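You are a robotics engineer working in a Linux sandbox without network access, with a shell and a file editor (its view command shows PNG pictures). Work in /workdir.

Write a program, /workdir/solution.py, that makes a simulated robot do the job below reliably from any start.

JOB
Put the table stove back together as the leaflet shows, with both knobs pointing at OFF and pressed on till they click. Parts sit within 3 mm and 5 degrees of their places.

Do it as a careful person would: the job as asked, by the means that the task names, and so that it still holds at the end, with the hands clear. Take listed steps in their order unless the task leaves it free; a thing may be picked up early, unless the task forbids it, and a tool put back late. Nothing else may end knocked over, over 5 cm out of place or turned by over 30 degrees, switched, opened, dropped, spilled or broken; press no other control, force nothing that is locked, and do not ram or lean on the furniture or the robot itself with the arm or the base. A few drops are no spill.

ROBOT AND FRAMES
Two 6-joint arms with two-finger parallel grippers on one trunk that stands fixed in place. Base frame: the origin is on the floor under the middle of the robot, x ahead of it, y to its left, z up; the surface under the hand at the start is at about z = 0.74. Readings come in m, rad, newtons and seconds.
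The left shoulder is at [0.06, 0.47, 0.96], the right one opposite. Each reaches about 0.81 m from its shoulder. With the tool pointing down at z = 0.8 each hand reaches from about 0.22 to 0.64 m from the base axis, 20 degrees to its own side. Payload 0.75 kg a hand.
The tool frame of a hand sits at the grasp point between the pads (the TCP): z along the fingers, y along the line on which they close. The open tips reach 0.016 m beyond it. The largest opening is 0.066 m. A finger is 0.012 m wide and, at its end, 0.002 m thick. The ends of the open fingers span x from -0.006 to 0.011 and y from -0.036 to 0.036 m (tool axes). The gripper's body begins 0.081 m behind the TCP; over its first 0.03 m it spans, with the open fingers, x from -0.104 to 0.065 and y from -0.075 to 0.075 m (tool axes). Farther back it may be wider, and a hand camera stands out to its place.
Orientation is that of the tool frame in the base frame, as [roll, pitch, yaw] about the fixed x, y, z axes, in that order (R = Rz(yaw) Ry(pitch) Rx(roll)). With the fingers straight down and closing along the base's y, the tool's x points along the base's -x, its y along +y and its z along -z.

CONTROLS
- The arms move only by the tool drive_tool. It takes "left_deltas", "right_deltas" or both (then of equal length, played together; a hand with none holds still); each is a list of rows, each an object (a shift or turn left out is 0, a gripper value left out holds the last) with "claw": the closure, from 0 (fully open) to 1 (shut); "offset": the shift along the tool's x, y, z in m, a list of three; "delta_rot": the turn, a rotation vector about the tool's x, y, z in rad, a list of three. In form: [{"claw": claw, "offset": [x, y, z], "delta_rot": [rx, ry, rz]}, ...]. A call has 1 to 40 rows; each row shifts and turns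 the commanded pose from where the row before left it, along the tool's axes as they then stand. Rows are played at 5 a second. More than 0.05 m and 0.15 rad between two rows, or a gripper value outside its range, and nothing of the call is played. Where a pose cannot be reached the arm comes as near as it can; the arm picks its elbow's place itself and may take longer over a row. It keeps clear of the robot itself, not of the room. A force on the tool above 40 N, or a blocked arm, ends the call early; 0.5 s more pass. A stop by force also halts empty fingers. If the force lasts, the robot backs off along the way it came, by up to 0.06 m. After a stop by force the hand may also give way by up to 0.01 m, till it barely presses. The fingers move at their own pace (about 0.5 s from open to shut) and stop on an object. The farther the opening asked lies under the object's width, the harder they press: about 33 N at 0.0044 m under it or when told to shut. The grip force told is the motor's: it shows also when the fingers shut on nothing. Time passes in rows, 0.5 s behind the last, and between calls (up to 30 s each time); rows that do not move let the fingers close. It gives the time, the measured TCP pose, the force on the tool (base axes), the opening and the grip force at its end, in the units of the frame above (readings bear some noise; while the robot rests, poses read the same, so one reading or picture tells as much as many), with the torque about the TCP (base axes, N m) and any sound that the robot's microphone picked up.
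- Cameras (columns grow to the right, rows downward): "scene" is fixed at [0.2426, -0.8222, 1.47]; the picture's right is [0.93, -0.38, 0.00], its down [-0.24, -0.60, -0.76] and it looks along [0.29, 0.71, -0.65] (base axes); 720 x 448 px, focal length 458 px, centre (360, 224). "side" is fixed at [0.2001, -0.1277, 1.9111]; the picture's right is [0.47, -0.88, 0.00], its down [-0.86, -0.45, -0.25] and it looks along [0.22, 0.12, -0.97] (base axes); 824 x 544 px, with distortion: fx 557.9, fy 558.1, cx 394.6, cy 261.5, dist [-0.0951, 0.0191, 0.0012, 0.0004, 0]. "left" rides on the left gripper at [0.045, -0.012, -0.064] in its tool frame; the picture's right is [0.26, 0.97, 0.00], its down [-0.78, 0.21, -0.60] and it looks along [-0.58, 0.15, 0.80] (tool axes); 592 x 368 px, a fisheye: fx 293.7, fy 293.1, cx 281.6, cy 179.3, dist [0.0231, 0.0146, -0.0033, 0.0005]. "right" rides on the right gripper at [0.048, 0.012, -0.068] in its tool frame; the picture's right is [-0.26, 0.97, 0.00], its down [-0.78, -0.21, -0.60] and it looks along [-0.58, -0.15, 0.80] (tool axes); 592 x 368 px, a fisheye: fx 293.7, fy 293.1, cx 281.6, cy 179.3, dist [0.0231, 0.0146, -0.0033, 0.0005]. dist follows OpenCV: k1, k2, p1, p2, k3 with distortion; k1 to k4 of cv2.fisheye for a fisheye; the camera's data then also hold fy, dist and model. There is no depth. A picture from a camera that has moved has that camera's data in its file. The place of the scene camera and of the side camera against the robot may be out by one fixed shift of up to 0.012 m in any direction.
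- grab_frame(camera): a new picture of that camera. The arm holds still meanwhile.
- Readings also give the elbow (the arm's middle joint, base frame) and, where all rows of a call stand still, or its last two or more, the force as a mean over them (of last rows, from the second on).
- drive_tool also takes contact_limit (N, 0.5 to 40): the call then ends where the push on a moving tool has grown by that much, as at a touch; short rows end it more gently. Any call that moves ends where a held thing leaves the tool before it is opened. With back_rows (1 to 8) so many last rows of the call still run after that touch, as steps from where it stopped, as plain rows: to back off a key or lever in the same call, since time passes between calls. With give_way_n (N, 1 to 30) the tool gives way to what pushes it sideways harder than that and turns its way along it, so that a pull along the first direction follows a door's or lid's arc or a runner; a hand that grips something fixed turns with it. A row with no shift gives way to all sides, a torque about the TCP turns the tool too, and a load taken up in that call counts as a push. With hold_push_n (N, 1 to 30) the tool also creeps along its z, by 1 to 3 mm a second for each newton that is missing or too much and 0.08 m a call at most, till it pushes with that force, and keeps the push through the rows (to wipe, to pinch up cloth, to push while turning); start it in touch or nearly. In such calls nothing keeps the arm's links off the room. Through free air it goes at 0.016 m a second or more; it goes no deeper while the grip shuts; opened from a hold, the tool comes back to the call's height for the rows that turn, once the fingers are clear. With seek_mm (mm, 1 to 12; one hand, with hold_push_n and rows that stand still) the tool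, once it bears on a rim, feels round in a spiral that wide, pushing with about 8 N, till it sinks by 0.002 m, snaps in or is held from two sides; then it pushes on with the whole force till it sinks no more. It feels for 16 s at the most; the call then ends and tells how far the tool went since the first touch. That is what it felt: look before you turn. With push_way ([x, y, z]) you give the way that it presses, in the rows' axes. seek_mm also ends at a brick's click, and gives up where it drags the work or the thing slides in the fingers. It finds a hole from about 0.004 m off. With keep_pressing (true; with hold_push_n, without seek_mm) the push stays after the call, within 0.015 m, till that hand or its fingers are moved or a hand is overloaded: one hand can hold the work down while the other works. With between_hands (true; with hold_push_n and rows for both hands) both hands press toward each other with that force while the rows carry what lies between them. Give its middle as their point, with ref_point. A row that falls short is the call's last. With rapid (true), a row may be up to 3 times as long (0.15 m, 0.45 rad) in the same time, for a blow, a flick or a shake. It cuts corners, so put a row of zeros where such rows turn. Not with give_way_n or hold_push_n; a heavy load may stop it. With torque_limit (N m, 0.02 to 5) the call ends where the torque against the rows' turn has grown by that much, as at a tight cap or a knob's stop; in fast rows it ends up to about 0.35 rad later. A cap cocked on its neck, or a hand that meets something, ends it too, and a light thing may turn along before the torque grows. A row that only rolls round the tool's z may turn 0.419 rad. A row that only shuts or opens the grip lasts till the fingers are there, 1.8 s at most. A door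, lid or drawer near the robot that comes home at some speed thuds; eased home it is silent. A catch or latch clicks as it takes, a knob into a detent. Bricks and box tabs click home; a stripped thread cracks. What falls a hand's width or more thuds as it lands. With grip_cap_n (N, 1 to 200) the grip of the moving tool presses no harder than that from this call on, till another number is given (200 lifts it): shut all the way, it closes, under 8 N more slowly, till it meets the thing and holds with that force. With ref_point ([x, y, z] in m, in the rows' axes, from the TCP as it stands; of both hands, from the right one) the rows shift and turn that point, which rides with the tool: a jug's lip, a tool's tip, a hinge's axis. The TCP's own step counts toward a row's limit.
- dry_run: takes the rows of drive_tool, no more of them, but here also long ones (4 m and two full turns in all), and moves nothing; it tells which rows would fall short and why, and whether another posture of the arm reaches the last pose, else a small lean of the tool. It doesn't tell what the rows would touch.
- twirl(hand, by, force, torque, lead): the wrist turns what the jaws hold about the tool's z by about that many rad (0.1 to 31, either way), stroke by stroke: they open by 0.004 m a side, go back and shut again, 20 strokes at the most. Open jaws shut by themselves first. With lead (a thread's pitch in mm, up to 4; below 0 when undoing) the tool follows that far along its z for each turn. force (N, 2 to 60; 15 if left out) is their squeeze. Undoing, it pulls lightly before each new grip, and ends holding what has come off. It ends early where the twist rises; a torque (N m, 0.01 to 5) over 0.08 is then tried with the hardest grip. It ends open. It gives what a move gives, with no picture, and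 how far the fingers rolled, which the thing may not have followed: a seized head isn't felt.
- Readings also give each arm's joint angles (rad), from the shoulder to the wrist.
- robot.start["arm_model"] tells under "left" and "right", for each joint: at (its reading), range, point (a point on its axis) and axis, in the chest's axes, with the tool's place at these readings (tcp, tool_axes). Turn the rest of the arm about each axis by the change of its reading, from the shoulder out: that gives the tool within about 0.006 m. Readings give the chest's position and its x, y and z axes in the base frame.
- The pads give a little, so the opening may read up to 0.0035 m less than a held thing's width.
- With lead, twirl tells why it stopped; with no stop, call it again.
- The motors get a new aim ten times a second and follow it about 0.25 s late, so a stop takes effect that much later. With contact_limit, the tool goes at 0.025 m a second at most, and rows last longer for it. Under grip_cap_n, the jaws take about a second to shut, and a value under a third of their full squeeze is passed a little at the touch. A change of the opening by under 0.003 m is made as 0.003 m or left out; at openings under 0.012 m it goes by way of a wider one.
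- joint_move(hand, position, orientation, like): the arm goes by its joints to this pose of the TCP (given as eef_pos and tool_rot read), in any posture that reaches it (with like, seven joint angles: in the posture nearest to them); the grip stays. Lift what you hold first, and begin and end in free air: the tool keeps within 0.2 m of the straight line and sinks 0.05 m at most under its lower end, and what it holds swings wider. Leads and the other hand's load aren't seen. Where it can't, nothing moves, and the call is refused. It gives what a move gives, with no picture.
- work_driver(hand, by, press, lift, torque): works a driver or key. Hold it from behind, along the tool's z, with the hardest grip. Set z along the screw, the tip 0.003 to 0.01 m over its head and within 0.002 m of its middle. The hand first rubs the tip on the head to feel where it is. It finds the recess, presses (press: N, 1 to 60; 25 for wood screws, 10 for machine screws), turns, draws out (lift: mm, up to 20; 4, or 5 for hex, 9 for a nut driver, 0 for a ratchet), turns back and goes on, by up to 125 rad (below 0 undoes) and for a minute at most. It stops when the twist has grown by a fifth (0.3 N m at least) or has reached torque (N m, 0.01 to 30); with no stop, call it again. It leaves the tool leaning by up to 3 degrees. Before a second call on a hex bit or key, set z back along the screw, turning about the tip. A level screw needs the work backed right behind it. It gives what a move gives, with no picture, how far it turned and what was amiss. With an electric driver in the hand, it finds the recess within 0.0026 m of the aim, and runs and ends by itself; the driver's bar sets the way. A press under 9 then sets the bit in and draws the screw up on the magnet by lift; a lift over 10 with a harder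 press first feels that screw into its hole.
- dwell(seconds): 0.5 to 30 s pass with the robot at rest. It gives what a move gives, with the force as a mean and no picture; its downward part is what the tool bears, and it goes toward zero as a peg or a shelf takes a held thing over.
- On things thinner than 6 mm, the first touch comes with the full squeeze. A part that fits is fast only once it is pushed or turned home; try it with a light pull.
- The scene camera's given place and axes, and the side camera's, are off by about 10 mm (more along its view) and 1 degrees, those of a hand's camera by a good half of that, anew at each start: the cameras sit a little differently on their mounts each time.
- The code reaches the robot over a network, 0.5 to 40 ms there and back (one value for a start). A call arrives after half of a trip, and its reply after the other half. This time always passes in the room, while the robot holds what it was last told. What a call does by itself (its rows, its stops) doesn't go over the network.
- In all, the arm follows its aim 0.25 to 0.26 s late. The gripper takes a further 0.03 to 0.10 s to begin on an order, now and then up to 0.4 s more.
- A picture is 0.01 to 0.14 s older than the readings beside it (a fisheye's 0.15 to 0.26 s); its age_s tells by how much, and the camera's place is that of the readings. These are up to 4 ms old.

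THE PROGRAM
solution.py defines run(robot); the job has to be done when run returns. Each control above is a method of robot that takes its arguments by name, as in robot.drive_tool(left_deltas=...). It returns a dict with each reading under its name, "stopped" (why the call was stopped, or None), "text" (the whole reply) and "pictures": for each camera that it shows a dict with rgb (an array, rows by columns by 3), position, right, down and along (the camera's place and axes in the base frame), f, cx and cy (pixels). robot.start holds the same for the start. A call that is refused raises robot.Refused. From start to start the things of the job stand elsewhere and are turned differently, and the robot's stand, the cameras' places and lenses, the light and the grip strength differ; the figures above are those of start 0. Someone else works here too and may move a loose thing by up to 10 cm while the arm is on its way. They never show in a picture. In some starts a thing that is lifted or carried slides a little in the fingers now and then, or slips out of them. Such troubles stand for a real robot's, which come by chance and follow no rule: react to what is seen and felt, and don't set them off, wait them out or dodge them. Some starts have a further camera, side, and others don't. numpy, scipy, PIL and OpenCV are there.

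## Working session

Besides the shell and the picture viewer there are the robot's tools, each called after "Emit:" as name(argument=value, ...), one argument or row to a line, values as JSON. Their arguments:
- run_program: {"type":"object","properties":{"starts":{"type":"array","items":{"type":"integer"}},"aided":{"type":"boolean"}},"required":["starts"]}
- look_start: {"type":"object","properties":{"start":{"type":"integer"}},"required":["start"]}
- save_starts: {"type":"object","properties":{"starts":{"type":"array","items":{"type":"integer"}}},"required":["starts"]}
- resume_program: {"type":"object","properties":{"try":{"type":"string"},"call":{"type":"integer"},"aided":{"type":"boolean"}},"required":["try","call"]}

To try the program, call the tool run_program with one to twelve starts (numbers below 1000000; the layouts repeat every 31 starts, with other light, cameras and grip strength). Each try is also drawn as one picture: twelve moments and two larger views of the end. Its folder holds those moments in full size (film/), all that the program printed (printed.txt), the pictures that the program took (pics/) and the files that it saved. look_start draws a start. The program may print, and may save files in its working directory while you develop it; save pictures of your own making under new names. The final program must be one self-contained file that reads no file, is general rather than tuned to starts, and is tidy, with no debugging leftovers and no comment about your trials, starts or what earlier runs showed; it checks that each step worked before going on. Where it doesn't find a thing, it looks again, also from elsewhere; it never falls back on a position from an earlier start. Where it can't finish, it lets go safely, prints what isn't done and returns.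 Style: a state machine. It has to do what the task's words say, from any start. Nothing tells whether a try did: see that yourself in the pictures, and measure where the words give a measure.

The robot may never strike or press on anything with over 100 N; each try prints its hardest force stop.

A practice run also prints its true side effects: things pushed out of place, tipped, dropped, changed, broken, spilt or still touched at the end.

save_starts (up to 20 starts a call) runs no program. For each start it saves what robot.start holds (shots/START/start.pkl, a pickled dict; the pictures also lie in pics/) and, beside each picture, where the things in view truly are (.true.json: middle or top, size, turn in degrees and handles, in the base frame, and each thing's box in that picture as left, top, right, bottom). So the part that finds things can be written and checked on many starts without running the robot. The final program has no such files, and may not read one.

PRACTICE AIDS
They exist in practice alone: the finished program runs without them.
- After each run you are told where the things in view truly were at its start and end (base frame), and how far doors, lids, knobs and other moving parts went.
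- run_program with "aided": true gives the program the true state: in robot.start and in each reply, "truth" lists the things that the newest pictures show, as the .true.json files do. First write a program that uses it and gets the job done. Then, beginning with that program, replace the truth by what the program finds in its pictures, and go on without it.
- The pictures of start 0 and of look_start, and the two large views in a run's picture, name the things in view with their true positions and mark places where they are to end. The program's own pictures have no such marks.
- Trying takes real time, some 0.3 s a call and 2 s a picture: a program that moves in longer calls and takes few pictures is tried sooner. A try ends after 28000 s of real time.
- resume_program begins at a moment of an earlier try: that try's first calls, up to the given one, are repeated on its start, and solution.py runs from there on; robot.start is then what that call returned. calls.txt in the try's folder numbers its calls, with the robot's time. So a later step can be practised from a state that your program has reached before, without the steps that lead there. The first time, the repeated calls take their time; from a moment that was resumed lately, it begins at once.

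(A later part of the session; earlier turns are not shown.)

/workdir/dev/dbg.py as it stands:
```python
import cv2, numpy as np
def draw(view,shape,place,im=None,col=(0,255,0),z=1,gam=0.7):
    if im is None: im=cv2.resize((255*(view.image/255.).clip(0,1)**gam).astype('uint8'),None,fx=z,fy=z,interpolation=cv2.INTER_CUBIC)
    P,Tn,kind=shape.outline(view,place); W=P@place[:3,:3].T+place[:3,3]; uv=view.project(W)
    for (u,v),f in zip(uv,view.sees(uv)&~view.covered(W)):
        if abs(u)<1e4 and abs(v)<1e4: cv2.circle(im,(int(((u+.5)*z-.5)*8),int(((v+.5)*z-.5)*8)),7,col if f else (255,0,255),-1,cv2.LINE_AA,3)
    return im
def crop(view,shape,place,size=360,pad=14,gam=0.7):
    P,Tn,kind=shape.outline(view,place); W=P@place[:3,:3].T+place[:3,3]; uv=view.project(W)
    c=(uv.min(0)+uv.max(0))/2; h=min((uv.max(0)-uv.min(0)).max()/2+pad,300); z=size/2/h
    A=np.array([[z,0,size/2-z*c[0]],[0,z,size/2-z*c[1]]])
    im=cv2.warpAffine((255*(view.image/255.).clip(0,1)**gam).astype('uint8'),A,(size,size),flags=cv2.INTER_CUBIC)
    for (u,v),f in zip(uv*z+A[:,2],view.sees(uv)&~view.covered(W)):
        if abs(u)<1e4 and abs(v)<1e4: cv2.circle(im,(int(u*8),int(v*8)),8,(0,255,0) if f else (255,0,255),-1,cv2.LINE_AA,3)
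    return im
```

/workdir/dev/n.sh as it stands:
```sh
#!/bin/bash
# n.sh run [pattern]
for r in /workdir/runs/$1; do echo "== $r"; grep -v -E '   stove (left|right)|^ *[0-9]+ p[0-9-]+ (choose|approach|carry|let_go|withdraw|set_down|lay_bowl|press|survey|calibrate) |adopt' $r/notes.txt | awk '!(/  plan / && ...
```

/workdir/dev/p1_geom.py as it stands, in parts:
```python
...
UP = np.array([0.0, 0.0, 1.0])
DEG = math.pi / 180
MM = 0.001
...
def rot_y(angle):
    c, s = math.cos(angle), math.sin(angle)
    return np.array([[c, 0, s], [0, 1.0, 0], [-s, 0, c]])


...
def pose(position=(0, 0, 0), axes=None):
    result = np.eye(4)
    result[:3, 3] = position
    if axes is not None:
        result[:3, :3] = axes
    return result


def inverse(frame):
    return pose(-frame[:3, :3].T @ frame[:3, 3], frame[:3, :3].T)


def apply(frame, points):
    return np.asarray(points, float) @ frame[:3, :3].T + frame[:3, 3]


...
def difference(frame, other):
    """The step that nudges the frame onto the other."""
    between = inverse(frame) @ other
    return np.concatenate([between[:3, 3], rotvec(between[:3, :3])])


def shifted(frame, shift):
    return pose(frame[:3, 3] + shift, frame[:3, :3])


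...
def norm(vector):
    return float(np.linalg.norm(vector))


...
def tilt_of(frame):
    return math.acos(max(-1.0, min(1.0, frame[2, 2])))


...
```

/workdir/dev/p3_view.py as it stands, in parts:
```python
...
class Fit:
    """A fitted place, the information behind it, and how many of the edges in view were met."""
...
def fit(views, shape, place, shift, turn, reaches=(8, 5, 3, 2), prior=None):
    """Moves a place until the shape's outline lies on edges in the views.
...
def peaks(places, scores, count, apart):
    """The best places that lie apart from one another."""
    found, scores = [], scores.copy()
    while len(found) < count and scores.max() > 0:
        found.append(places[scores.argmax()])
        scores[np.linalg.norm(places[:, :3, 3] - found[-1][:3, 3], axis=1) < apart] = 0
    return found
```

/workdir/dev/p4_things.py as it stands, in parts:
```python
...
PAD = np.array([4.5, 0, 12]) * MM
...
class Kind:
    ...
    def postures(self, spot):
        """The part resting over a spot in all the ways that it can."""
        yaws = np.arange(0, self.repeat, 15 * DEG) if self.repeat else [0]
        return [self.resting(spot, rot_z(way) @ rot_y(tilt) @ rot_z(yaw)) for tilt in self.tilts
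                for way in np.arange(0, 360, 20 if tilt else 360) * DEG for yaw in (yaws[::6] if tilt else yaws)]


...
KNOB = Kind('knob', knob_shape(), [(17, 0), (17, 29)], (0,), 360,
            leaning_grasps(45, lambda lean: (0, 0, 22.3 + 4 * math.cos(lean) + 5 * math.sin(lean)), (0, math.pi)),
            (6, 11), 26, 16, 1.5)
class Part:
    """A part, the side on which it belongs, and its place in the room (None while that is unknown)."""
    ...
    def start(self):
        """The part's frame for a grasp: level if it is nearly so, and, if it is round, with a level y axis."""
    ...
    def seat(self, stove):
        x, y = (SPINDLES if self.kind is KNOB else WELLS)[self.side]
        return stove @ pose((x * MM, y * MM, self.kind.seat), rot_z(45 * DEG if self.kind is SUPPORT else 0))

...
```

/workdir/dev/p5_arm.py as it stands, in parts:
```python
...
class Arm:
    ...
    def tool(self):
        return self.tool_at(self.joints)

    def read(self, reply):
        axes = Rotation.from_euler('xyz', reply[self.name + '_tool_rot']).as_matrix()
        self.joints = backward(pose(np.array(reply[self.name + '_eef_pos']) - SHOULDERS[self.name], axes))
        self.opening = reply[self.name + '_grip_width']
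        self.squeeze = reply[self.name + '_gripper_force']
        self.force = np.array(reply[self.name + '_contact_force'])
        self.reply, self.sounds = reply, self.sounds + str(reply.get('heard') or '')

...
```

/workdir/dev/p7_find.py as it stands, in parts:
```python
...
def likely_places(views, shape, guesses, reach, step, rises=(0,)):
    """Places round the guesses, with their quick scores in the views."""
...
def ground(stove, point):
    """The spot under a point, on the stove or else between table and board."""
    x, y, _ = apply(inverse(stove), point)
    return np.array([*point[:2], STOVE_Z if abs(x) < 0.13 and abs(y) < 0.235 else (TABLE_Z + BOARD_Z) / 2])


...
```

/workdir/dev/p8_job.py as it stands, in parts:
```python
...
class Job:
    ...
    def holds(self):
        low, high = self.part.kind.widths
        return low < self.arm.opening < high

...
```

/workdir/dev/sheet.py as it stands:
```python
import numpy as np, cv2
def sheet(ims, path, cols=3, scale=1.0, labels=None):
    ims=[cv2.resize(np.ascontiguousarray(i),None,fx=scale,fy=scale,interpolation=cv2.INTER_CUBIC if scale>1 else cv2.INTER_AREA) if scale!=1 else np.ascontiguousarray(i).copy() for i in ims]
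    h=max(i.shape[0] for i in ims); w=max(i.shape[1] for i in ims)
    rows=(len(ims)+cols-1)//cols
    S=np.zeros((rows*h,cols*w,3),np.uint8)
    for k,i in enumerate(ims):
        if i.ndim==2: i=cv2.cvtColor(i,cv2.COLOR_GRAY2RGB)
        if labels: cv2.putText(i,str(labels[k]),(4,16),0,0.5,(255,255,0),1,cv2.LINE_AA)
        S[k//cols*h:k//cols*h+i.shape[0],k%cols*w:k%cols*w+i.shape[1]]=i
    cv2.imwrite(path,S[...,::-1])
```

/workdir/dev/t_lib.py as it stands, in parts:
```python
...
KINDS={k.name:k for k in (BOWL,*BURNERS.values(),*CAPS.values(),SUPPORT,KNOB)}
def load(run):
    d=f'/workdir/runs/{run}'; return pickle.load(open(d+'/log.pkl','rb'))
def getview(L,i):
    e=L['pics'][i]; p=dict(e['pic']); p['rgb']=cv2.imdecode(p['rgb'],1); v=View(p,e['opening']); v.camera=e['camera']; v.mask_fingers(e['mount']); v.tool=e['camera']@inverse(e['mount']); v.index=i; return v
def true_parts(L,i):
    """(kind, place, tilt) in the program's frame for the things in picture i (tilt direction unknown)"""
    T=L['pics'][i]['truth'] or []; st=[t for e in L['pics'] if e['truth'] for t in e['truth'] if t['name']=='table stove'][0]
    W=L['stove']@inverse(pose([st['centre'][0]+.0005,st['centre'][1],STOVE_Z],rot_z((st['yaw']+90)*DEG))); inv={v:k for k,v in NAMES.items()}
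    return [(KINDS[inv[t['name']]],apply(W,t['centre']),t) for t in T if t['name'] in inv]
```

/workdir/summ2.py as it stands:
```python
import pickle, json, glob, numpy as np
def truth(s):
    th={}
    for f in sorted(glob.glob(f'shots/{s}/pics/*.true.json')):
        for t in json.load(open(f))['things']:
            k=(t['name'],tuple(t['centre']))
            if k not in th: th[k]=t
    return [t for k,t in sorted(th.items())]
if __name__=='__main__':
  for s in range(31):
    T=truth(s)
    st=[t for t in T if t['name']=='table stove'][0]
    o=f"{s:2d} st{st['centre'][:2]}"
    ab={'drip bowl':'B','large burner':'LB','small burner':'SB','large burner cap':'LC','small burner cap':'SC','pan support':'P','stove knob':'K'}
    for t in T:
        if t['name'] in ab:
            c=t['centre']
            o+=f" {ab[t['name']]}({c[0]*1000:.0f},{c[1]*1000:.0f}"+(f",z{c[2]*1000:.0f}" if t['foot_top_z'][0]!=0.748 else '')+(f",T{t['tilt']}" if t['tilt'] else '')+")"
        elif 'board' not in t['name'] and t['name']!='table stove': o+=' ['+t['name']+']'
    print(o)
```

```bash
cd /workdir/dev; for s in 28 26 18; do grep -n "take left knob" ../runs/030_start$s/notes.txt | head -1; ./n.sh "030_start$s" | sed -n '/pre left knob/,$p' | head -70; done; cat t_knob.py
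```

```text
189:  639 p59 take left knob
p59 pre left knob s0.72 q0.89/57 at [-193. 24.5 -46.7] tilt 1 moved [0.4 0.1 -0.9]
p59 plan left cost 0.08 lean 0>0 final True
p59 take left knob
p59 closed 8.0 25 [-0.1 -0.4 0.3]
p60 load w 8.0 q0.91/29 [-0.9 -0.3 0. 1.6 -9.] TRUE [0.3 -0. 0.9] tilt 0 yaw -35 z -17
p61 load w 7.9 q0.66/21 [0.9 0.6 -0.2 -2. 4.6] TRUE [0.2 -0.3 1.1] tilt 1 yaw 0 z 36
p61 stove q1.00/40 [0.9 -0.5 0.3]
p61 down [-0.3 -0. 1.3] (1.5,-1.9,14.2)F3 (-0.6,-0.1,11.7)F2 (-0.5,0.0,11.6)F6 (0.3,-0.2,11.1)F12
p61 !! left stopped in row 3 (left hand): it sank and bears again, or is held from two sides; the commanded pose is now the measured one None
p61 sought [0.5 -0.3 -0.3] [2.6 -2.1 3.2]
p61 !! left None snap
p61 press [-0.9 0.2 17.4] 11 True
p62 stove q0.75/52 [0.9 -0.3 0.5]
p62 after q0.77/49 [3.2 1.2 -8.6] tilt 5.6 yaw -0.5 TRUE [0.8 -0.1 -0.] tilt 0 yaw 0 z 1
p62 plan left cost 0.17 lean 0>0 final True
p63 pre left knob s0.63 q0.78/50 at [-96.2 33. 16.1] tilt 1 moved [-3.9 -1. 8.7]
p63 plan left cost 0.08 lean 0>0 final True
p63 take left knob
p63 closed 8.0 25 [-0. 0.7 0.9]
p63 press [-4.7 6.6 31.] 27 False
p64 stove q0.82/51 [0.8 -0.4 0.3]
p64 after q0.78/50 [0.1 0.5 -1.6] tilt 0.9 yaw -0.4 TRUE [0.8 -0.1 -0.] tilt 0 yaw 0 z 1
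p65 pre left knob s0.61 q0.78/50 at [-95.8 33.2 15.7] tilt 1 moved [0.7 -0.4 1.2]
p65 take left knob
p65 closed 8.0 25 [-0.1 0.5 1.]
p65 press [-3.4 6.3 31.1] 24 False
p66 stove q0.87/54 [1. -0.2 0.6]
p66 after q0.80/51 [-0.6 0.3 -0.1] tilt 0.7 yaw -0.8 TRUE [0.8 -0.1 -0.] tilt 0 yaw 0 z 1
p67 pre left knob s0.62 q0.80/51 at [-96.2 33.4 15.7] tilt 1 moved [1. 0. -0.2]
p67 take left knob
p67 closed 8.0 25 [0.8 0.1 0.6]
p67 press [-5.1 7.2 31.8] 27 False
p68 stove q0.92/57 [0.8 -0.4 0.5]
p68 after q0.80/51 [-0.4 0.3 -0.2] tilt 0.7 yaw -0.6 TRUE [0.8 -0.1 -0.] tilt 0 yaw 0 z 1
p69 pre left knob s0.59 q0.75/48 at [-91.4 33.9 7.8] tilt 6 moved [5.7 0.6 -8.]
p69 plan left cost 0.17 lean 0>0 final True
p69 take left knob
p69 !! left stopped in row 3 (left hand): the force on the tool passed its limit at 40 N (the readings are from after the stop); the commanded pose is now the measured one None
p69 closed 8.0 25 [-0.2 0.2 -7.]
p69 !! left None pop
p70 load w 8.0 q0.66/23 [-0.2 0.5 1.7 12.9 159.8] TRUE [-2.6 -0.4 6.7] tilt 0 yaw 0 z 41
p71 load w 8.0 q0.66/23 [-0.6 -0.3 1. 1.1 -5.7] TRUE [-2.8 0.2 5.4] tilt 10 yaw 0 z 38
p71 stove q1.00/44 [0.6 -0.5 0.4]
p71 down [-0.1 -0.9 -0.3] (-1.2,0.9,11.5)F1 (1.8,-0.7,8.3)F4 (1.9,0.6,4.8)F3 (1.8,0.7,2.0)F2
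p71 !! left None snap
p71 press [-5.6 7.5 28.9] 24 True
p72 stove q0.92/55 [0.8 -0.2 0.8]
p72 after q0.77/49 [-0.1 0.3 -0.5] tilt 0.6 yaw -1.0 TRUE [0.8 -0.1 -0.] tilt 0 yaw -1 z 1
p72 plan right cost 0.39 lean 20>20 final True
p73 pre right knob s0.66 q0.81/52 at [-192. -37.7 -45.2] tilt 1 moved [-0.3 -0.2 0.6]
p73 plan right cost 0.41 lean 20>20 final True
p73 take right knob
p73 closed 8.0 25 [-0.2 -0.4 -0.5]
p74 load w 8.0 q0.94/29 [1.4 -0.3 -2.6 2.9 22.1] TRUE [-0.7 0.3 2.3] tilt 0 yaw 36 z -17
p75 load w 8.0 q0.94/29 [-0.1 0.2 0.2 3. 2.7] TRUE [-0.3 0.7 1.4] tilt 1 yaw 1 z 34
p75 stove q0.71/12 [0.5 -0. 0.1]
p75 down [0. -0.8 0.] (1.2,-0.8,12.7)F3 (0.9,-0.2,8.4)F3 (0.8,-0.1,6.9)F3 (0.8,-0.5,2.1)F2
p75 !! right None snap
p75 press [-4.2 -2.1 19.3] 20 True
p76 stove q0.83/30 [-0. -0.2 0.3]
p76 after q0.80/51 [-0.4 -0.1 0.3] tilt 0.9 yaw 0.5 TRUE [0.8 0.1 -0.] tilt 0 yaw 0 z 1
p76 inspect None
p78 inspect left small cap s0.60 q0.68/80 at [23.5 123.5 19.4] tilt 2 moved [-1.5 0.4 1.]
p78 inspect left pan support s0.83 q0.87/254 at [24.7 121.6 20.6] tilt 0 moved [-0.9 -0.1 0.7]
p78 inspect left knob s0.72 q0.80/103 at [-96.6 32.8 16.1] tilt 1 moved [0.1 -0.5 0.6]
p80 inspect right large cap s0.46 q0.52/66 at [25.4 -123.4 19.1] tilt 1 moved [-0.5 -0.7 1.8]
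p80 inspect right pan support s0.84 q0.88/243 at [24.1 -122.5 20.3] tilt 0 moved [-0.2 -0.3 0.1]
p80 inspect right knob s0.71 q0.83/77 at [-96.6 -33.5 16.2] tilt 1 moved [0.3 -0.3 -0.1]
p80 finish None
192:  698 p63 take left knob
p63 pre left knob s0.72 q0.92/59 at [-197.4 34.2 -47.] tilt 1 moved [-0.3 0.5 -0.1]
p63 plan left cost 0.12 lean 5>5 final True
p63 take left knob
p63 closed 7.8 28 [-0.8 -0.4 0.1]
p64 load w 7.8 q0.88/35 [2.6 0.1 0.9 -8.4 15.2] TRUE [0.4 -0.3 0.3] tilt 0 yaw -38 z -19
p65 load w 7.8 q0.65/26 [-0.4 0.1 0.5 1.8 -21.6] TRUE [2.3 -0.3 0.3] tilt 1 yaw 0 z 36
p65 stove q0.93/26 [-1.1 0. 0.3]
p65 down [0.1 0.2 0.5] (0.4,-0.1,13.0)F3 (0.4,0.2,12.5)F5 (-0.2,0.7,2.2)F2
p65 !! left None snap
p65 press [-9.2 9.2 27.3] 25 True
p66 stove q0.96/52 [-1.1 0.3 0.7]
p66 after q0.81/52 [-0.2 0.4 -1.7] tilt 2.1 yaw 0.2 TRUE [0.8 -0.1 -0.] tilt 0 yaw 1 z 1
p66 plan right cost 0.09 lean 0>0 final True
p67 pre right knob s0.67 q0.86/55 at [-199.7 -27.1 -49.2] tilt 3 moved [1. 1.3 -3.4]
p67 plan right cost 0.11 lean 0>0 final True
p67 take right knob
p67 closed 7.8 28 [0.3 -0.1 -1.2]
p68 load w 7.8 q0.96/23 [-0. -0.2 0.7 8.5 0.3] TRUE [-0.3 0.2 2.6] tilt 0 yaw 31 z -16
p69 load w 7.8 q0.88/22 [1.5 -1.4 -2.4 22.1 -335.] TRUE [-1.8 2.3 5.2] tilt 0 yaw 0 z 38
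p69 stove q0.89/16 [-0.3 0.1 -0.3]
p69 TROUBLE out of reach
p69 recover right knob
p69 put_back right knob
p69 let_down right knob
p69 recover right knob
p69 find right knob
272:  895 p78 take left knob
p78 pre left knob s0.66 q0.81/52 at [-219.3 37.5 -44.4] tilt 4 moved [-1.4 0.1 1.3]
p78 take left knob
p78 closed 7.7 33 [-0.3 -0.1 0.2]
p79 load w 7.7 q0.80/45 [3.2 -0.3 -0.4 9.2 -109.] TRUE [1.9 1.3 0.2] tilt 1 yaw -35 z -16
p79 TROUBLE no clear way
p79 recover left knob
p79 put_back left knob
p79 let_down left knob
p79 recover left knob
p79 find left knob
p81 plan left cost 1.24 lean 35>35 final True
p82 pre left knob s0.67 q0.83/53 at [-214.5 31.5 -44.6] tilt 4 moved [-3.1 0. 3.2]
p82 plan left cost 1.26 lean 35>35 final True
p82 take left knob
p82 closed 7.8 33 [0.3 -0.1 1.2]
p83 load w 7.8 q0.74/40 [1.2 -0.5 0. -5.5 9.6] TRUE [2.1 0.2 -0.7] tilt 1 yaw -34 z -16
p84 load w 7.8 q0.70/38 [-0.1 0.6 0.1 5. -7.8] TRUE [2.8 0.9 -0.5] tilt 1 yaw 0 z 37
p84 stove q0.90/45 [-1.4 -0.1 0.1]
p84 down [1.6 -2.3 2.2] (0.4,-0.3,14.0)F2 (1.2,-1.4,13.6)F8 (1.1,-1.3,13.5)F9
p84 !! left stopped in row 3 (left hand): it sank and bears again, or is held from two sides; the commanded pose is now the measured one None
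p84 sought [0. -0.2 1.7] [-3.6 5.2 1.]
p84 !! left None snap
p84 press [-13.4 15.2 20.4] 26 True
p85 stove q0.90/52 [0.4 -0.6 -0.4]
p85 after q0.81/52 [-3.3 0.5 1.2] tilt 3.9 yaw -0.5 TRUE [0.8 0.9 -0.] tilt 0 yaw 1 z 1
p85 plan right cost 0.25 lean 15>15 final True
p86 pre right knob s0.63 q0.78/50 at [-218.2 -25.9 -46.2] tilt 1 moved [-0. -0.7 0.2]
p86 plan right cost 0.26 lean 15>15 final True
p86 take right knob
p86 closed 7.8 33 [-0.2 -0.1 -0.4]
p87 load w 7.8 q1.00/42 [1.3 0. -1. 15.6 17.9] TRUE [0.3 2. 1.7] tilt 1 yaw 34 z -17
p88 load w 7.8 q0.90/38 [-0.1 0.4 -0.7 0.9 -0.5] TRUE [0.4 1.6 1.8] tilt 1 yaw 1 z 35
p88 stove q0.72/18 [-0.2 -0.2 -0.6]
p88 down [0.1 0.3 -0.6] (-0.2,-0.4,14.1)F3 (-0.2,-0.7,11.0)F2 (0.5,-0.0,6.8)F5 (0.7,-0.0,2.9)F3 (0.1,-0.3,1.2)F2
p88 !! right None snap
p88 press [-6.5 -7.7 15.6] 18 True
p89 stove q0.82/32 [-0.1 -0.4 -0.3]
p89 after q0.69/44 [-0.6 0. 0.1] tilt 1.3 yaw 0.3 TRUE [0.8 1.1 -0.] tilt 0 yaw 1 z 1
p89 inspect None
p91 inspect left small cap s0.67 q0.81/60 at [25.8 120.2 16.6] tilt 2 moved [-0.9 -1.7 -0.7]
p91 inspect left pan support s0.75 q0.79/228 at [25.3 120.9 19.8] tilt 0 moved [-0.1 -0.6 -0.1]
p91 inspect left knob s0.59 q0.66/85 at [-97. 32.8 15.5] tilt 2 moved [2.2 -0.8 -1.7]
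p93 inspect right large cap s0.49 q0.59/44 at [26.2 -123.9 18.2] tilt 3 moved [-0.5 -0.6 1.7]
p93 inspect right pan support s0.77 q0.81/238 at [25.5 -123.2 20.] tilt 0 moved [-1. -0.6 0.2]
p93 inspect right knob s0.71 q0.80/102 at [-97.4 -33.9 16.] tilt 2 moved [-0.3 -1. -0.]
p93 finish None
exec(open('/workdir/dev/t_lib.py').read())
for run in sorted(glob.glob('runs/'+sys.argv[1]+'_start*')):
    run=run.split('/')[1]; L=load(run); K=[k for k in L['keeps'] if k['kind']=='knob' and k['tag'] in('pre','load')]
    for a,b in zip(K,K[1:]):
        if a['tag']=='pre' and b['tag']=='load':
            def tr(k):
                c=apply(k['place'],KNOB.middle); return min([(p,t) for kk,p,t in true_parts(L,k['pic']) if kk is KNOB],key=lambda x:norm(x[0]-c))
            (pa,ta),(pb,tb)=tr(a),tr(b); R=levelled(a['place'])[:3,:3]
            tool=L['pics'][b['pic']]['camera']@inverse(L['pics'][b['pic']]['mount'])
            print(run[4:],a['pic'],L['pics'][b['pic']]['arm'][0],'hd',int(np.sign(-tool[:3,0]@R[:,0])),f'lean {lean_of(tool):.0f}','pre-true',R.T@(apply(a['place'],KNOB.middle)-pa)*1000,'moved',R.T@(pb-pa)*1000,'pad-true',R.T@(apply(tool,PAD)-pb)*1000,'tilt',tb['tilt'],'dyaw',tb['yaw']-ta['yaw'])
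```

```bash
cd /workdir/dev; cat t_hand.py; cat h3.py; cat t_pre.py; cd ..; grep -h -A0 -E 'load w (7|8)\.' runs/02[0-9]_start*/notes.txt runs/030_start*/notes.txt | sed -E 's/.*TRUE/TRUE/' | awk '{for(i=1;i<=NF;i++) if($i=="tilt") print $(i+1)}' | sort -n | uniq -c
```

```text
exec(open('/workdir/dev/t_lib.py').read())
from multiprocessing import Pool
if len(sys.argv)>2: exec(open('/workdir/dev/'+sys.argv[2]).read())
def one(run):
    L=load(run); out=[]
    if not any(e['truth'] for e in L['pics']): return out
    K=[k for k in L['keeps'] if k['kind']=='drip bowl' and k['tag'] in('pre','load')]
    held=None
    for k in K:
        if k['tag']=='pre': held=None; continue
        v=getview(L,k['pic']); tool=v.tool
        if held is None:
            held=min(BOWL.holds,key=lambda h:norm(apply(tool@inverse(h),BOWL.middle)-apply(k['place'],BOWL.middle))); first=True
        ts=[(p,t) for kk,p,t in true_parts(L,k['pic']) if kk is BOWL]
        if not ts: continue
        p,t=min(ts,key=lambda x:norm(x[0]-apply(k['place'],BOWL.middle)))
        nominal=min(BOWL.holds,key=lambda h:norm(apply(tool@inverse(h),BOWL.middle)-apply(k['place'],BOWL.middle)))
        sg=np.sign(apply(inverse(nominal),BOWL.middle)[1])
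        found=in_hand(v,BOWL,tool,held)
        nom=tool[:3,:3].T@(p-apply(tool@inverse(nominal),BOWL.middle))*1000*[1,sg,1]
        if found.quality>0.5: held=inverse(found.place)@tool
        err=tool[:3,:3].T@(p-apply(tool@inverse(held),BOWL.middle))*1000*[1,sg,1]
        out.append((run,k['pic'],first,sg*np.sign(v.camera[:3,3]@tool[:3,1]-tool[:3,3]@tool[:3,1]),found.quality,found.met,nom,err,t['tilt'],tilt_of(tool@inverse(held))/DEG,L['pics'][k['pic']]['opening'])); first=False
    return out
if 'in_hand' not in globals():
  def in_hand(view,kind,tool,held):
    expected, found, best = tool @ inverse(held), None, -math.inf
    for slide, droop, swung in itertools.product((0, 3, 6, 10), (0, -5, 5) if kind is BOWL else (0,), (0, -8, 8, -18, 18)):
        turned = tool @ pose(PAD, rot_x(droop * DEG) @ rot_y(swung * DEG)) @ pose(-PAD) @ inverse(held)
        trial = fit([view], kind.shape, shifted(turned, -slide * MM * UP), (0.001, 0.001, 0.002), 0.035, (7, 5, 3, 2))
        step = difference(expected @ pose(kind.middle), trial.place @ pose(kind.middle))
        worth = trial.score - 10 * norm(step[:3]) - 0.25 * norm(step[3:5])
        if worth > best: found, best = trial, worth
    return found
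runs=[r.split('/')[1] for g in sys.argv[1].split(',') for r in sorted(glob.glob('runs/'+g+'_start*'))]
R=sum(Pool(os.cpu_count()).map(one,runs),[])
for r in R:
    if '-v' in sys.argv or norm(r[7])>3.5 or r[4]<.55: print(r[0],r[1],'first' if r[2] else 'secnd',f'{r[3]:2.0f} q{r[4]:.2f}/{r[5]}','true-nominal',r[6],'err',r[7],f'tilt {r[8]} vs {r[9]:.0f} w {r[10]*1000:.1f}')
E=np.array([norm(r[7]) for r in R]); print(len(R),'err pct',np.percentile(E,[50,75,90,95,100]),'q pct',100*np.percentile([r[4] for r in R],[0,10,25,50]))
print('nominal mean',np.mean([r[6] for r in R],0),'sd',np.std([r[6] for r in R],0))
in_hand=fit_in_hand
exec(open('/workdir/dev/t_lib.py').read())
from multiprocessing import Pool
fam=sys.argv[2]
if len(sys.argv)>3 and sys.argv[3].endswith('.py'): exec(open('/workdir/dev/'+sys.argv[3]).read())
def one(run):
    L=load(run); out=[]; rng=np.random.default_rng(0)
    if not any(e['truth'] for e in L['pics']): return out
    for k in L['keeps']:
        if not k['kind'].endswith(fam) or k['tag']!='pre': continue
        kind=KINDS[k['kind']]; v=getview(L,k['pic'])
        ts=[(p,t) for kk,p,t in true_parts(L,k['pic']) if kk is kind]
        if not ts: continue
        p,t=min(ts,key=lambda x:norm(x[0]-apply(k['place'],kind.middle)))
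        if norm(p-apply(k['place'],kind.middle))>.02: continue
        ax=k['place'][:3,:3] if t['tilt']>3 else levelled(k['place'])[:3,:3]
        g=pose(p-ax@kind.middle+rng.normal(size=3)*.0015,ax)
        f=closer_fit([v],kind,L['stove'],g)
        out.append((run,k['pic'],f.score,f.quality,f.met,(apply(f.place,kind.middle)-p)*1000,t['tilt'],tilt_of(f.place)/DEG))
    return out
runs=[r.split('/')[1] for g in sys.argv[1].split(',') for r in sorted(glob.glob('runs/'+g+'_start*'))]
R=sum(Pool(2).map(one,runs),[])
for r in R:
    if '-q' not in sys.argv and (norm(r[5])>3 or r[2]<.55): print(r[0],r[1],f's{r[2]:.2f} q{r[3]:.2f}/{r[4]}',r[5],f'tilt {r[6]} vs {r[7]:.0f}')
E=np.array([norm(r[5]) for r in R]); print(len(R),'err pct',np.percentile(E,[50,75,90,95,100]),'score pct',100*np.percentile([r[2] for r in R],[0,5,10,25,50]),'mean',np.mean([r[5] for r in R],0))
     30 0
     55 1
     19 2
      1 3
      3 5
      6 6
      1 10
```

```bash
cd /workdir/dev; cat > t_kh.py <<'E'
exec(open('/workdir/dev/t_lib.py').read())
from multiprocessing import Pool
fam=sys.argv[2]
def variant(swings,turn,pen,sh=(0.001, 0.001, 0.002)):
    def f(view,kind,tool,held):
        expected, best, most = tool @ inverse(held), None, -math.inf
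        for slide, swung in itertools.product((0, 3, 6, 10), swings):
            turned = tool @ pose(PAD, rot_y(swung * DEG)) @ pose(-PAD) @ inverse(held)
            found = fit([view], kind.shape, shifted(turned, -slide * MM * UP), sh, turn, (7, 5, 3, 2))
            step = difference(expected @ pose(kind.middle), found.place @ pose(kind.middle))
            worth = found.score - 10 * norm(step[:3]) - pen * norm(step[3:5])
            if worth > most: best, most = found, worth
        return best
    return f
V={'cur':variant((0,-8,8,-18,18),.035,.25),'noswing':variant((0,),.035,.25),'t015':variant((0,),.015,.25),'t008':variant((0,),.008,.25),'t015b':variant((0,),.015,.25,(.0015,.0015,.001)),'pen1':variant((0,-8,8,-18,18),.02,1.),'none':lambda v,k,t,h:Fit(t@inverse(h))}
def one(run):
    L=load(run); out=[]
    if not any(e['truth'] for e in L['pics']): return out
    K=[k for k in L['keeps'] if k['kind'].endswith(fam) and k['tag'] in('pre','load')]
    for a,b,c in zip(K,K[1:],K[2:]+[None]):
        if a['tag']!='pre' or b['tag']!='load' or a['kind']!=b['kind']: continue
        kind=KINDS[a['kind']]; part=Part(kind,'left'); part.place=a['place']; st=part.start()
        # tool at the take: tool of the first load picture, lowered
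        v=getview(L,b['pic']); tool=v.tool
        T=(st@kind.turns)@kind.takes[:,None]; d=np.linalg.norm((T-tool)[...,:3,:3],axis=(2,3)); k,tn=np.unravel_index(d.argmin(),d.shape)
        for name,f in V.items():
            held=kind.holds[k]
            for j,e in enumerate((b,c)):
                if e is None or e['tag']!='load': break
                v=getview(L,e['pic']); ts=[(p,t) for kk,p,t in true_parts(L,e['pic']) if kk is kind]
                if not ts: break
                p,t=min(ts,key=lambda x:norm(x[0]-apply(e['place'],kind.middle)))
                found=f(v,kind,v.tool,held)
                if found.quality>.5: held=inverse(found.place)@v.tool
                pl=v.tool@inverse(held)
                out.append((name,run,e['pic'],j,(p-apply(pl,kind.middle))*1000,t['tilt'],tilt_of(pl)/DEG,found.quality))
    return out
runs=[r.split('/')[1] for g in sys.argv[1].split(',') for r in sorted(glob.glob('runs/'+g+'_start*'))]
R=sum(Pool(os.cpu_count()).map(one,runs),[])
for name in V:
    S=[r for r in R if r[0]==name and r[3]==1]; E=np.array([r[4] for r in S]); T=np.array([abs(r[5]-r[6]) for r in S])
    print(name,len(S),'xy',np.percentile(np.hypot(E[:,0],E[:,1]),[50,75,90,100]),'z',np.percentile(E[:,2],[0,10,50,90,100]),'tilt',np.percentile(T,[50,90,100]))
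if len(sys.argv)>3:
    for r in R:
        if r[0]==sys.argv[3] and (norm(r[4])>3.5 or abs(r[5]-r[6])>3): print(r)
E
cd ..; export OMP_NUM_THREADS=1; nproc; time python dev/t_kh.py '02[0-9],030' knob t015
```

```text
1
cur 55 xy [0.8 1.3 1.8 4.7] z [-1.2 -0.5  0.9  2.5  6.9] tilt [ 0.6  1.9 19.4]
noswing 55 xy [0.8 1.2 1.5 3.3] z [-1.2 -0.5  0.9  2.2  8.3] tilt [0.6 1.5 2.3]
t015 55 xy [0.9 1.2 1.7 2.9] z [-1.4 -0.6  0.7  2.8  7.5] tilt [0.5 1.  1.9]
t008 55 xy [0.8 1.2 1.7 2.9] z [-1.4 -0.6  0.7  2.2  7.5] tilt [0.4 1.1 2.1]
t015b 55 xy [0.8 1.1 1.6 2.4] z [-1.4 -0.5  0.7  2.1  6.9] tilt [0.5 1.1 1.9]
pen1 55 xy [0.8 1.1 1.8 2.3] z [-1.3 -0.4  0.7  2.3  4.9] tilt [0.6 1.3 8.3]
none 55 xy [1.8 2.6 3.6 5.4] z [-5.  -0.6  1.   1.9  2.2] tilt [0.3 0.9 2.1]
('t015', '020_start0', 55, 0, array([-0.6, -0.6,  4. ]), 1, 0.5000773820112214, 1.0)
('t015', '020_start0', 56, 1, array([-1.6, -0.5,  7.5]), 1, 0.9166634906783212, 0.8076923076923077)
('t015', '022_start11', 62, 0, array([ 5.4, -3.8,  1. ]), 0, 0.16955368154658437, 0.14893617021276595)
('t015', '022_start11', 68, 0, array([ 5. , -3.5,  1.1]), 0, 1.0192363708782508, 0.2826086956521739)
('t015', '022_start6', 60, 1, array([-1.1,  1.8,  2.9]), 2, 0.2624176023182698, 0.8)
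('t015', '022_start7', 56, 0, array([ 4.5, -3.2,  1. ]), 1, 0.31516508369223767, 0.2647058823529412)
('t015', '023_start4', 68, 1, array([-1.1,  1.5,  4.6]), 6, 6.044673263848375, 0.8)
('t015', '023_start9', 71, 0, array([4.2, 4.6, 0.6]), 1, 1.0309417409193105, 0.3953488372093023)
('t015', '023_start9', 79, 0, array([3.1, 4.1, 1.4]), 0, 0.8715189031095395, 0.42857142857142855)
('t015', '030_start28', 70, 0, array([-2.3, -0.5,  7.5]), 0, 0.5346154209474538, 0.5135135135135135)
('t015', '030_start28', 71, 1, array([-2.9,  0.1,  6.9]), 10, 9.585800507596113, 0.5675675675675675)
real	0m23.016s
user	0m38.376s
sys	0m1.056s
```

```bash
cd /workdir; export OMP_NUM_THREADS=1; for f in burner cap support; do echo $f; python dev/t_kh.py '02[0-9],030' $f cur; done
```

```text
burner
cur 67 xy [0.8 1.2 1.6 1.9] z [-1.8 -1.  -0.4  0.2  0.6] tilt [0.4 0.8 1.7]
noswing 67 xy [0.8 1.1 1.6 2.6] z [-1.8 -1.  -0.4  0.2  0.7] tilt [0.4 0.8 1.7]
t015 67 xy [0.8 1.2 1.6 2.6] z [-1.8 -1.  -0.3  0.2  0.8] tilt [0.4 0.8 8.6]
t008 67 xy [0.9 1.2 1.5 2.4] z [-1.7 -1.  -0.3  0.2  0.9] tilt [0.4 0.8 8.6]
t015b 67 xy [0.9 1.2 1.6 2.2] z [-1.8 -0.9 -0.3  0.2  0.7] tilt [0.4 0.8 8.5]
pen1 67 xy [0.8 1.2 1.6 2.6] z [-1.8 -1.  -0.3  0.2  0.8] tilt [0.4 0.8 1.2]
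none 67 xy [1.2 1.6 2.2 3.4] z [-3.9 -1.   0.3  1.5  2.6] tilt [0.5 1.2 8.5]
('cur', '021_start17', 44, 0, array([ 1. ,  3.6, -0. ]), 17, 17.29334915052839, 0.9384615384615385)
('cur', '022_start15', 34, 0, array([ 2.2,  3.2, -0.4]), 79, 79.95890806259848, 0.7761194029850746)
('cur', '022_start17', 31, 0, array([ 0.2,  3.7, -0. ]), 17, 17.376175952148696, 0.890625)
('cur', '022_start6', 31, 0, array([ 2.5,  4.1, -0.3]), 79, 79.24321591375531, 0.6811594202898551)
('cur', '023_start9', 31, 0, array([2.7, 2.8, 0.1]), 0, 0.6636042820629334, 0.953125)
('cur', '030_start26', 34, 0, array([3.4, 1.9, 0.5]), 70, 69.58508249053473, 0.8032786885245902)
cap
cur 59 xy [0.9 1.1 1.4 3.6] z [-1.5 -0.2  0.4  1.1  1.5] tilt [0.4 1.6 2.2]
noswing 59 xy [0.8 1.1 1.3 2. ] z [-1.  -0.1  0.4  1.1  1.5] tilt [0.3 1.2 2.1]
t015 59 xy [0.8 1.1 1.3 2. ] z [-1.  -0.1  0.4  0.9  1.4] tilt [0.4 1.  1.7]
t008 59 xy [0.9 1.1 1.4 2. ] z [-1.1 -0.2  0.3  0.8  1.2] tilt [0.4 0.8 2.1]
t015b 59 xy [0.8 1.  1.5 2. ] z [-0.9 -0.1  0.5  1.   1.9] tilt [0.4 1.2 2.2]
pen1 59 xy [0.9 1.1 1.3 2.9] z [-1.1 -0.2  0.4  1.   1.4] tilt [0.4 1.1 1.8]
none 59 xy [0.9 1.3 1.7 2.9] z [-5.1 -0.3  0.9  1.6  2.5] tilt [0.3 0.8 2.7]
('cur', '023_start4', 40, 1, array([ 2.7, -2.4, -1.5]), 2, 3.9550955361342623, 0.75)
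support
cur 56 xy [0.8 1.  1.2 1.7] z [-2.4 -1.9 -1.2 -0.1  1.1] tilt [0.3 0.8 1.5]
noswing 56 xy [0.8 1.  1.3 4. ] z [-15.1  -2.2  -1.3  -0.2   1.1] tilt [ 0.4  1.3 10.7]
t015 56 xy [0.8 1.1 1.4 4. ] z [-15.1  -2.6  -1.4  -0.3   1.4] tilt [ 0.4  1.6 10.6]
t008 56 xy [0.9 1.1 1.5 4. ] z [-15.1  -4.8  -1.4  -0.5   1.1] tilt [ 0.4  3.7 10.6]
t015b 56 xy [0.9 1.  1.2 3. ] z [-12.   -2.3  -1.4  -0.4   0.4] tilt [ 0.4  1.1 10.6]
pen1 56 xy [0.8 1.  1.2 1.7] z [-4.7 -2.  -1.2 -0.4  0.9] tilt [0.4 0.8 3.5]
none 56 xy [1.  1.6 2.  4. ] z [-15.1  -4.6  -1.3   0.    1.2] tilt [ 0.5  3.6 10.5]
('cur', '022_start6', 47, 0, array([ 4.2, -1.6, -2.2]), 5, 4.516036158741016, 0.9354838709677419)
('cur', '023_start4', 47, 0, array([ 2.9, -0.7, -2.3]), 6, 4.771903346443138, 0.9857142857142858)
('cur', '023_start9', 47, 0, array([ 4.6, -0.6, -0.5]), 5, 5.1283554995425416, 0.9436619718309859)
('cur', '023_start9', 51, 0, array([ 3.6, -0.7, -0.4]), 1, 0.42108494862027146, 0.9583333333333334)
```

```bash
cd /workdir; python - <<'E'
import sys; sys.path.insert(0,'/workdir')
from summ2 import truth
import collections
C=collections.Counter()
for s in range(31):
    for t in truth(s): C[t['name'],round(t['foot_top_z'][0],3)]+=1
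for k in sorted(C): print(k,C[k])
E
```

```text
('drip bowl', 0.748) 62
('large burner', 0.717) 2
('large burner', 0.72) 2
('large burner', 0.723) 1
('large burner', 0.724) 1
('large burner', 0.729) 2
('large burner', 0.74) 6
('large burner', 0.748) 17
('large burner cap', 0.748) 31
('long grey board', 0.74) 25
('long white board', 0.74) 26
('narrow white board', 0.74) 31
('pan support', 0.737) 4
('pan support', 0.738) 7
('pan support', 0.739) 6
('pan support', 0.74) 2
('pan support', 0.748) 43
('small burner', 0.725) 2
('small burner', 0.728) 4
('small burner', 0.735) 1
('small burner', 0.737) 1
('small burner', 0.738) 1
('small burner', 0.74) 7
('small burner', 0.748) 15
('small burner cap', 0.73) 1
('small burner cap', 0.732) 1
('small burner cap', 0.748) 29
('stove knob', 0.748) 62
('table stove', 0.74) 31
```

```bash
cd /workdir; cat > dev/t_k2.py <<'E'
exec(open('/workdir/dev/t_lib.py').read())
L=load('030_start28'); stove=L['stove']; part=Part(KNOB,'left'); seat=part.seat(stove)
for i,args in ((62,(0.006, 0.0015, (-0.002, 0.002), 0.003, 0.05)),(69,(0.008, 0.002, (-0.003, 0.003), 0.005, 0.12))):
    v=getview(L,i); reach,step,rises,shift,turn=args
    guesses=[seat,shifted(seat,[.001,0,-.001])] if i==62 else [seat]+KNOB.postures(ground(stove,seat[:3,3]))
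    places, scores = likely_places([v], KNOB.shape, guesses, reach, step, rises)
    each = len(places) // len(guesses)
    tops = sorted((first + scores[first:first + each].argmax() for first in range(0, len(places), each)), key=lambda k: -scores[k])
    starts = list(places[tops[:3]]) + peaks(places, scores, 3, 2 * step)[1:]
    for s in starts:
        f=fit([v],KNOB.shape,s,shift,turn,(7,5,4,3,2,2)); g=fit([v],KNOB.shape,s,(shift,shift,.001),(.01,.01,turn),(7,5,4,3,2,2))
        print(i,difference(seat,s)*1000,'->',difference(seat,f.place)*1000,f'{f.score:.2f}','| tight',difference(seat,g.place)*1000,f'{g.score:.2f}')
E
OMP_NUM_THREADS=1 python dev/t_k2.py
```

```text
62 [ 2.5 -0.  -3.   0.   0.   0. ] -> [  5.4   0.3  -6.9 -14.9 -58.8  -2.8] 0.53 | tight [ 1.7  0.3 -2.3  1.2 -1.  -6.7] 0.58
62 [ 3. -0. -2.  0.  0.  0.] -> [  4.9   0.3  -5.9 -11.1 -60.1  -4.6] 0.53 | tight [ 1.3  0.2 -1.5  0.9 -1.1 -8.8] 0.61
62 [0. 0. 2. 0. 0. 0.] -> [  0.7   0.1   0.4   5.3 -13.1 -10.2] 0.61 | tight [  0.3  -0.1   1.3   0.7  -3.1 -15.7] 0.59
62 [ 5.5 -0.1 -3.   0.   0.   0. ] -> [  6.6   0.3  -8.2 -22.1 -74.9  -2.5] 0.62 | tight [ 2.1  0.4 -2.6  2.  -2.2 -9.1] 0.53
69 [ 2. -0. -3.  0.  0.  0.] -> [  2.1   0.4  -1.3   8.1 -34.1  -7.6] 0.58 | tight [ 1.8  0.4 -2.3  0.4 -1.1 -4.7] 0.56
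69 [  4.   -0.   -4.5   0.    0.  -10.2] -> [  7.    0.5  -8.3 -22.1 -99.6 -10.7] 0.59 | tight [ 3.5  0.6 -4.5  0.  -1.   1.7] 0.48
69 [ -0.   -2.    1.5   0.    0.  251.6] -> [  1.6   0.6  -0.8  25.1 -24.5  30.1] 0.59 | tight [ 0.6 -0.1  0.8  2.1 -2.5  7.6] 0.66
69 [  0.    0.    1.5   0.    0.  -10.2] -> [  1.9   0.3  -0.9   5.7 -31.2 -11.2] 0.58 | tight [  0.6  -0.    0.9  -0.1  -2.6 -13. ] 0.61
69 [  6.   -0.1  -4.5   0.    0.  -10.2] -> [   7.     0.5   -8.4  -22.7 -100.9  -11.7] 0.59 | tight [ 3.6  0.6 -4.5 -0.1 -1.   1.4] 0.48
```

```bash
cd /workdir/dev; ./n.sh 030_start28 | sed -n '/p47/,/p53/p' | head -30; python show.py 030_start28 48 -c; cat show.py
```

```text
p47 stove q0.94/33 [-0.4 -0.3 0.1]
p47 after q0.90/63 [0.7 -0.3 -0.7] tilt 0.5 yaw 40.0 TRUE [0.8 0.4 -0.] tilt 0 yaw 3 z 11
p47 plan left cost 0.03 lean 0>0 final True
p48 pre left pan support s0.61 q0.71/70 at [98.6 446.8 -39.4] tilt 0 moved [0.2 0.6 0.9]
p48 plan left cost 0.10 lean 0>0 final True
p48 take left pan support
p48 closed 0.0 18 [0. -0.2 -0.4]
p48 TROUBLE the grip missed
p48 recover left pan support
p48 find left pan support
p51 pre left pan support s0.72 q0.81/91 at [95.3 435.9 -39.5] tilt 0 moved [0.1 0.1 0.3]
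p51 take left pan support
p51 closed 4.6 25 [-0.1 -0.2 -0.7]
p52 load w 4.6 q0.92/59 [-0.5 -1.3 -0.2 2.1 0.9] TRUE [1.6 0.2 -1.2] tilt 1 yaw -171 z -25
p53 load w 4.6 q0.86/54 [0.8 0.6 0.1 0.7 8.1] TRUE [0.8 -0. -2.2] tilt 0 yaw -136 z 23
exec(open('/workdir/dev/t_lib.py').read())
ims=[];labels=[]; args=[a for a in sys.argv[1:] if a!='-c']; L=None
for a in args:
    if 'start' in a: L=load(a); continue
    i=int(a); v=getview(L,i); im=None; ks=[k for k in L['keeps'] if k['pic']==i and k['tag']!='adopt']
    if '-c' in sys.argv and ks:
        k=ks[0]; im=crop(v,KINDS[k['kind']].shape,k['place'],400,30)
    else:
        for k,col in zip(ks,[(0,255,0),(0,255,255),(255,0,0)]*5): im=draw(v,KINDS[k['kind']].shape if k['kind']!='stove' else stove_shape(),k['place'],im,col)
    ims.append(im if im is not None else (255*(v.image/255.).clip(0,1)**.7).astype('uint8')); labels.append(f'{i} '+' '.join(k['tag'] for k in ks))
sheet(ims,'/tmp/a.png',cols=(4 if '-c' in sys.argv else 2 if len(ims)<5 else 3),labels=labels,scale=1 if len(ims)<5 or '-c' in sys.argv else .85)
```

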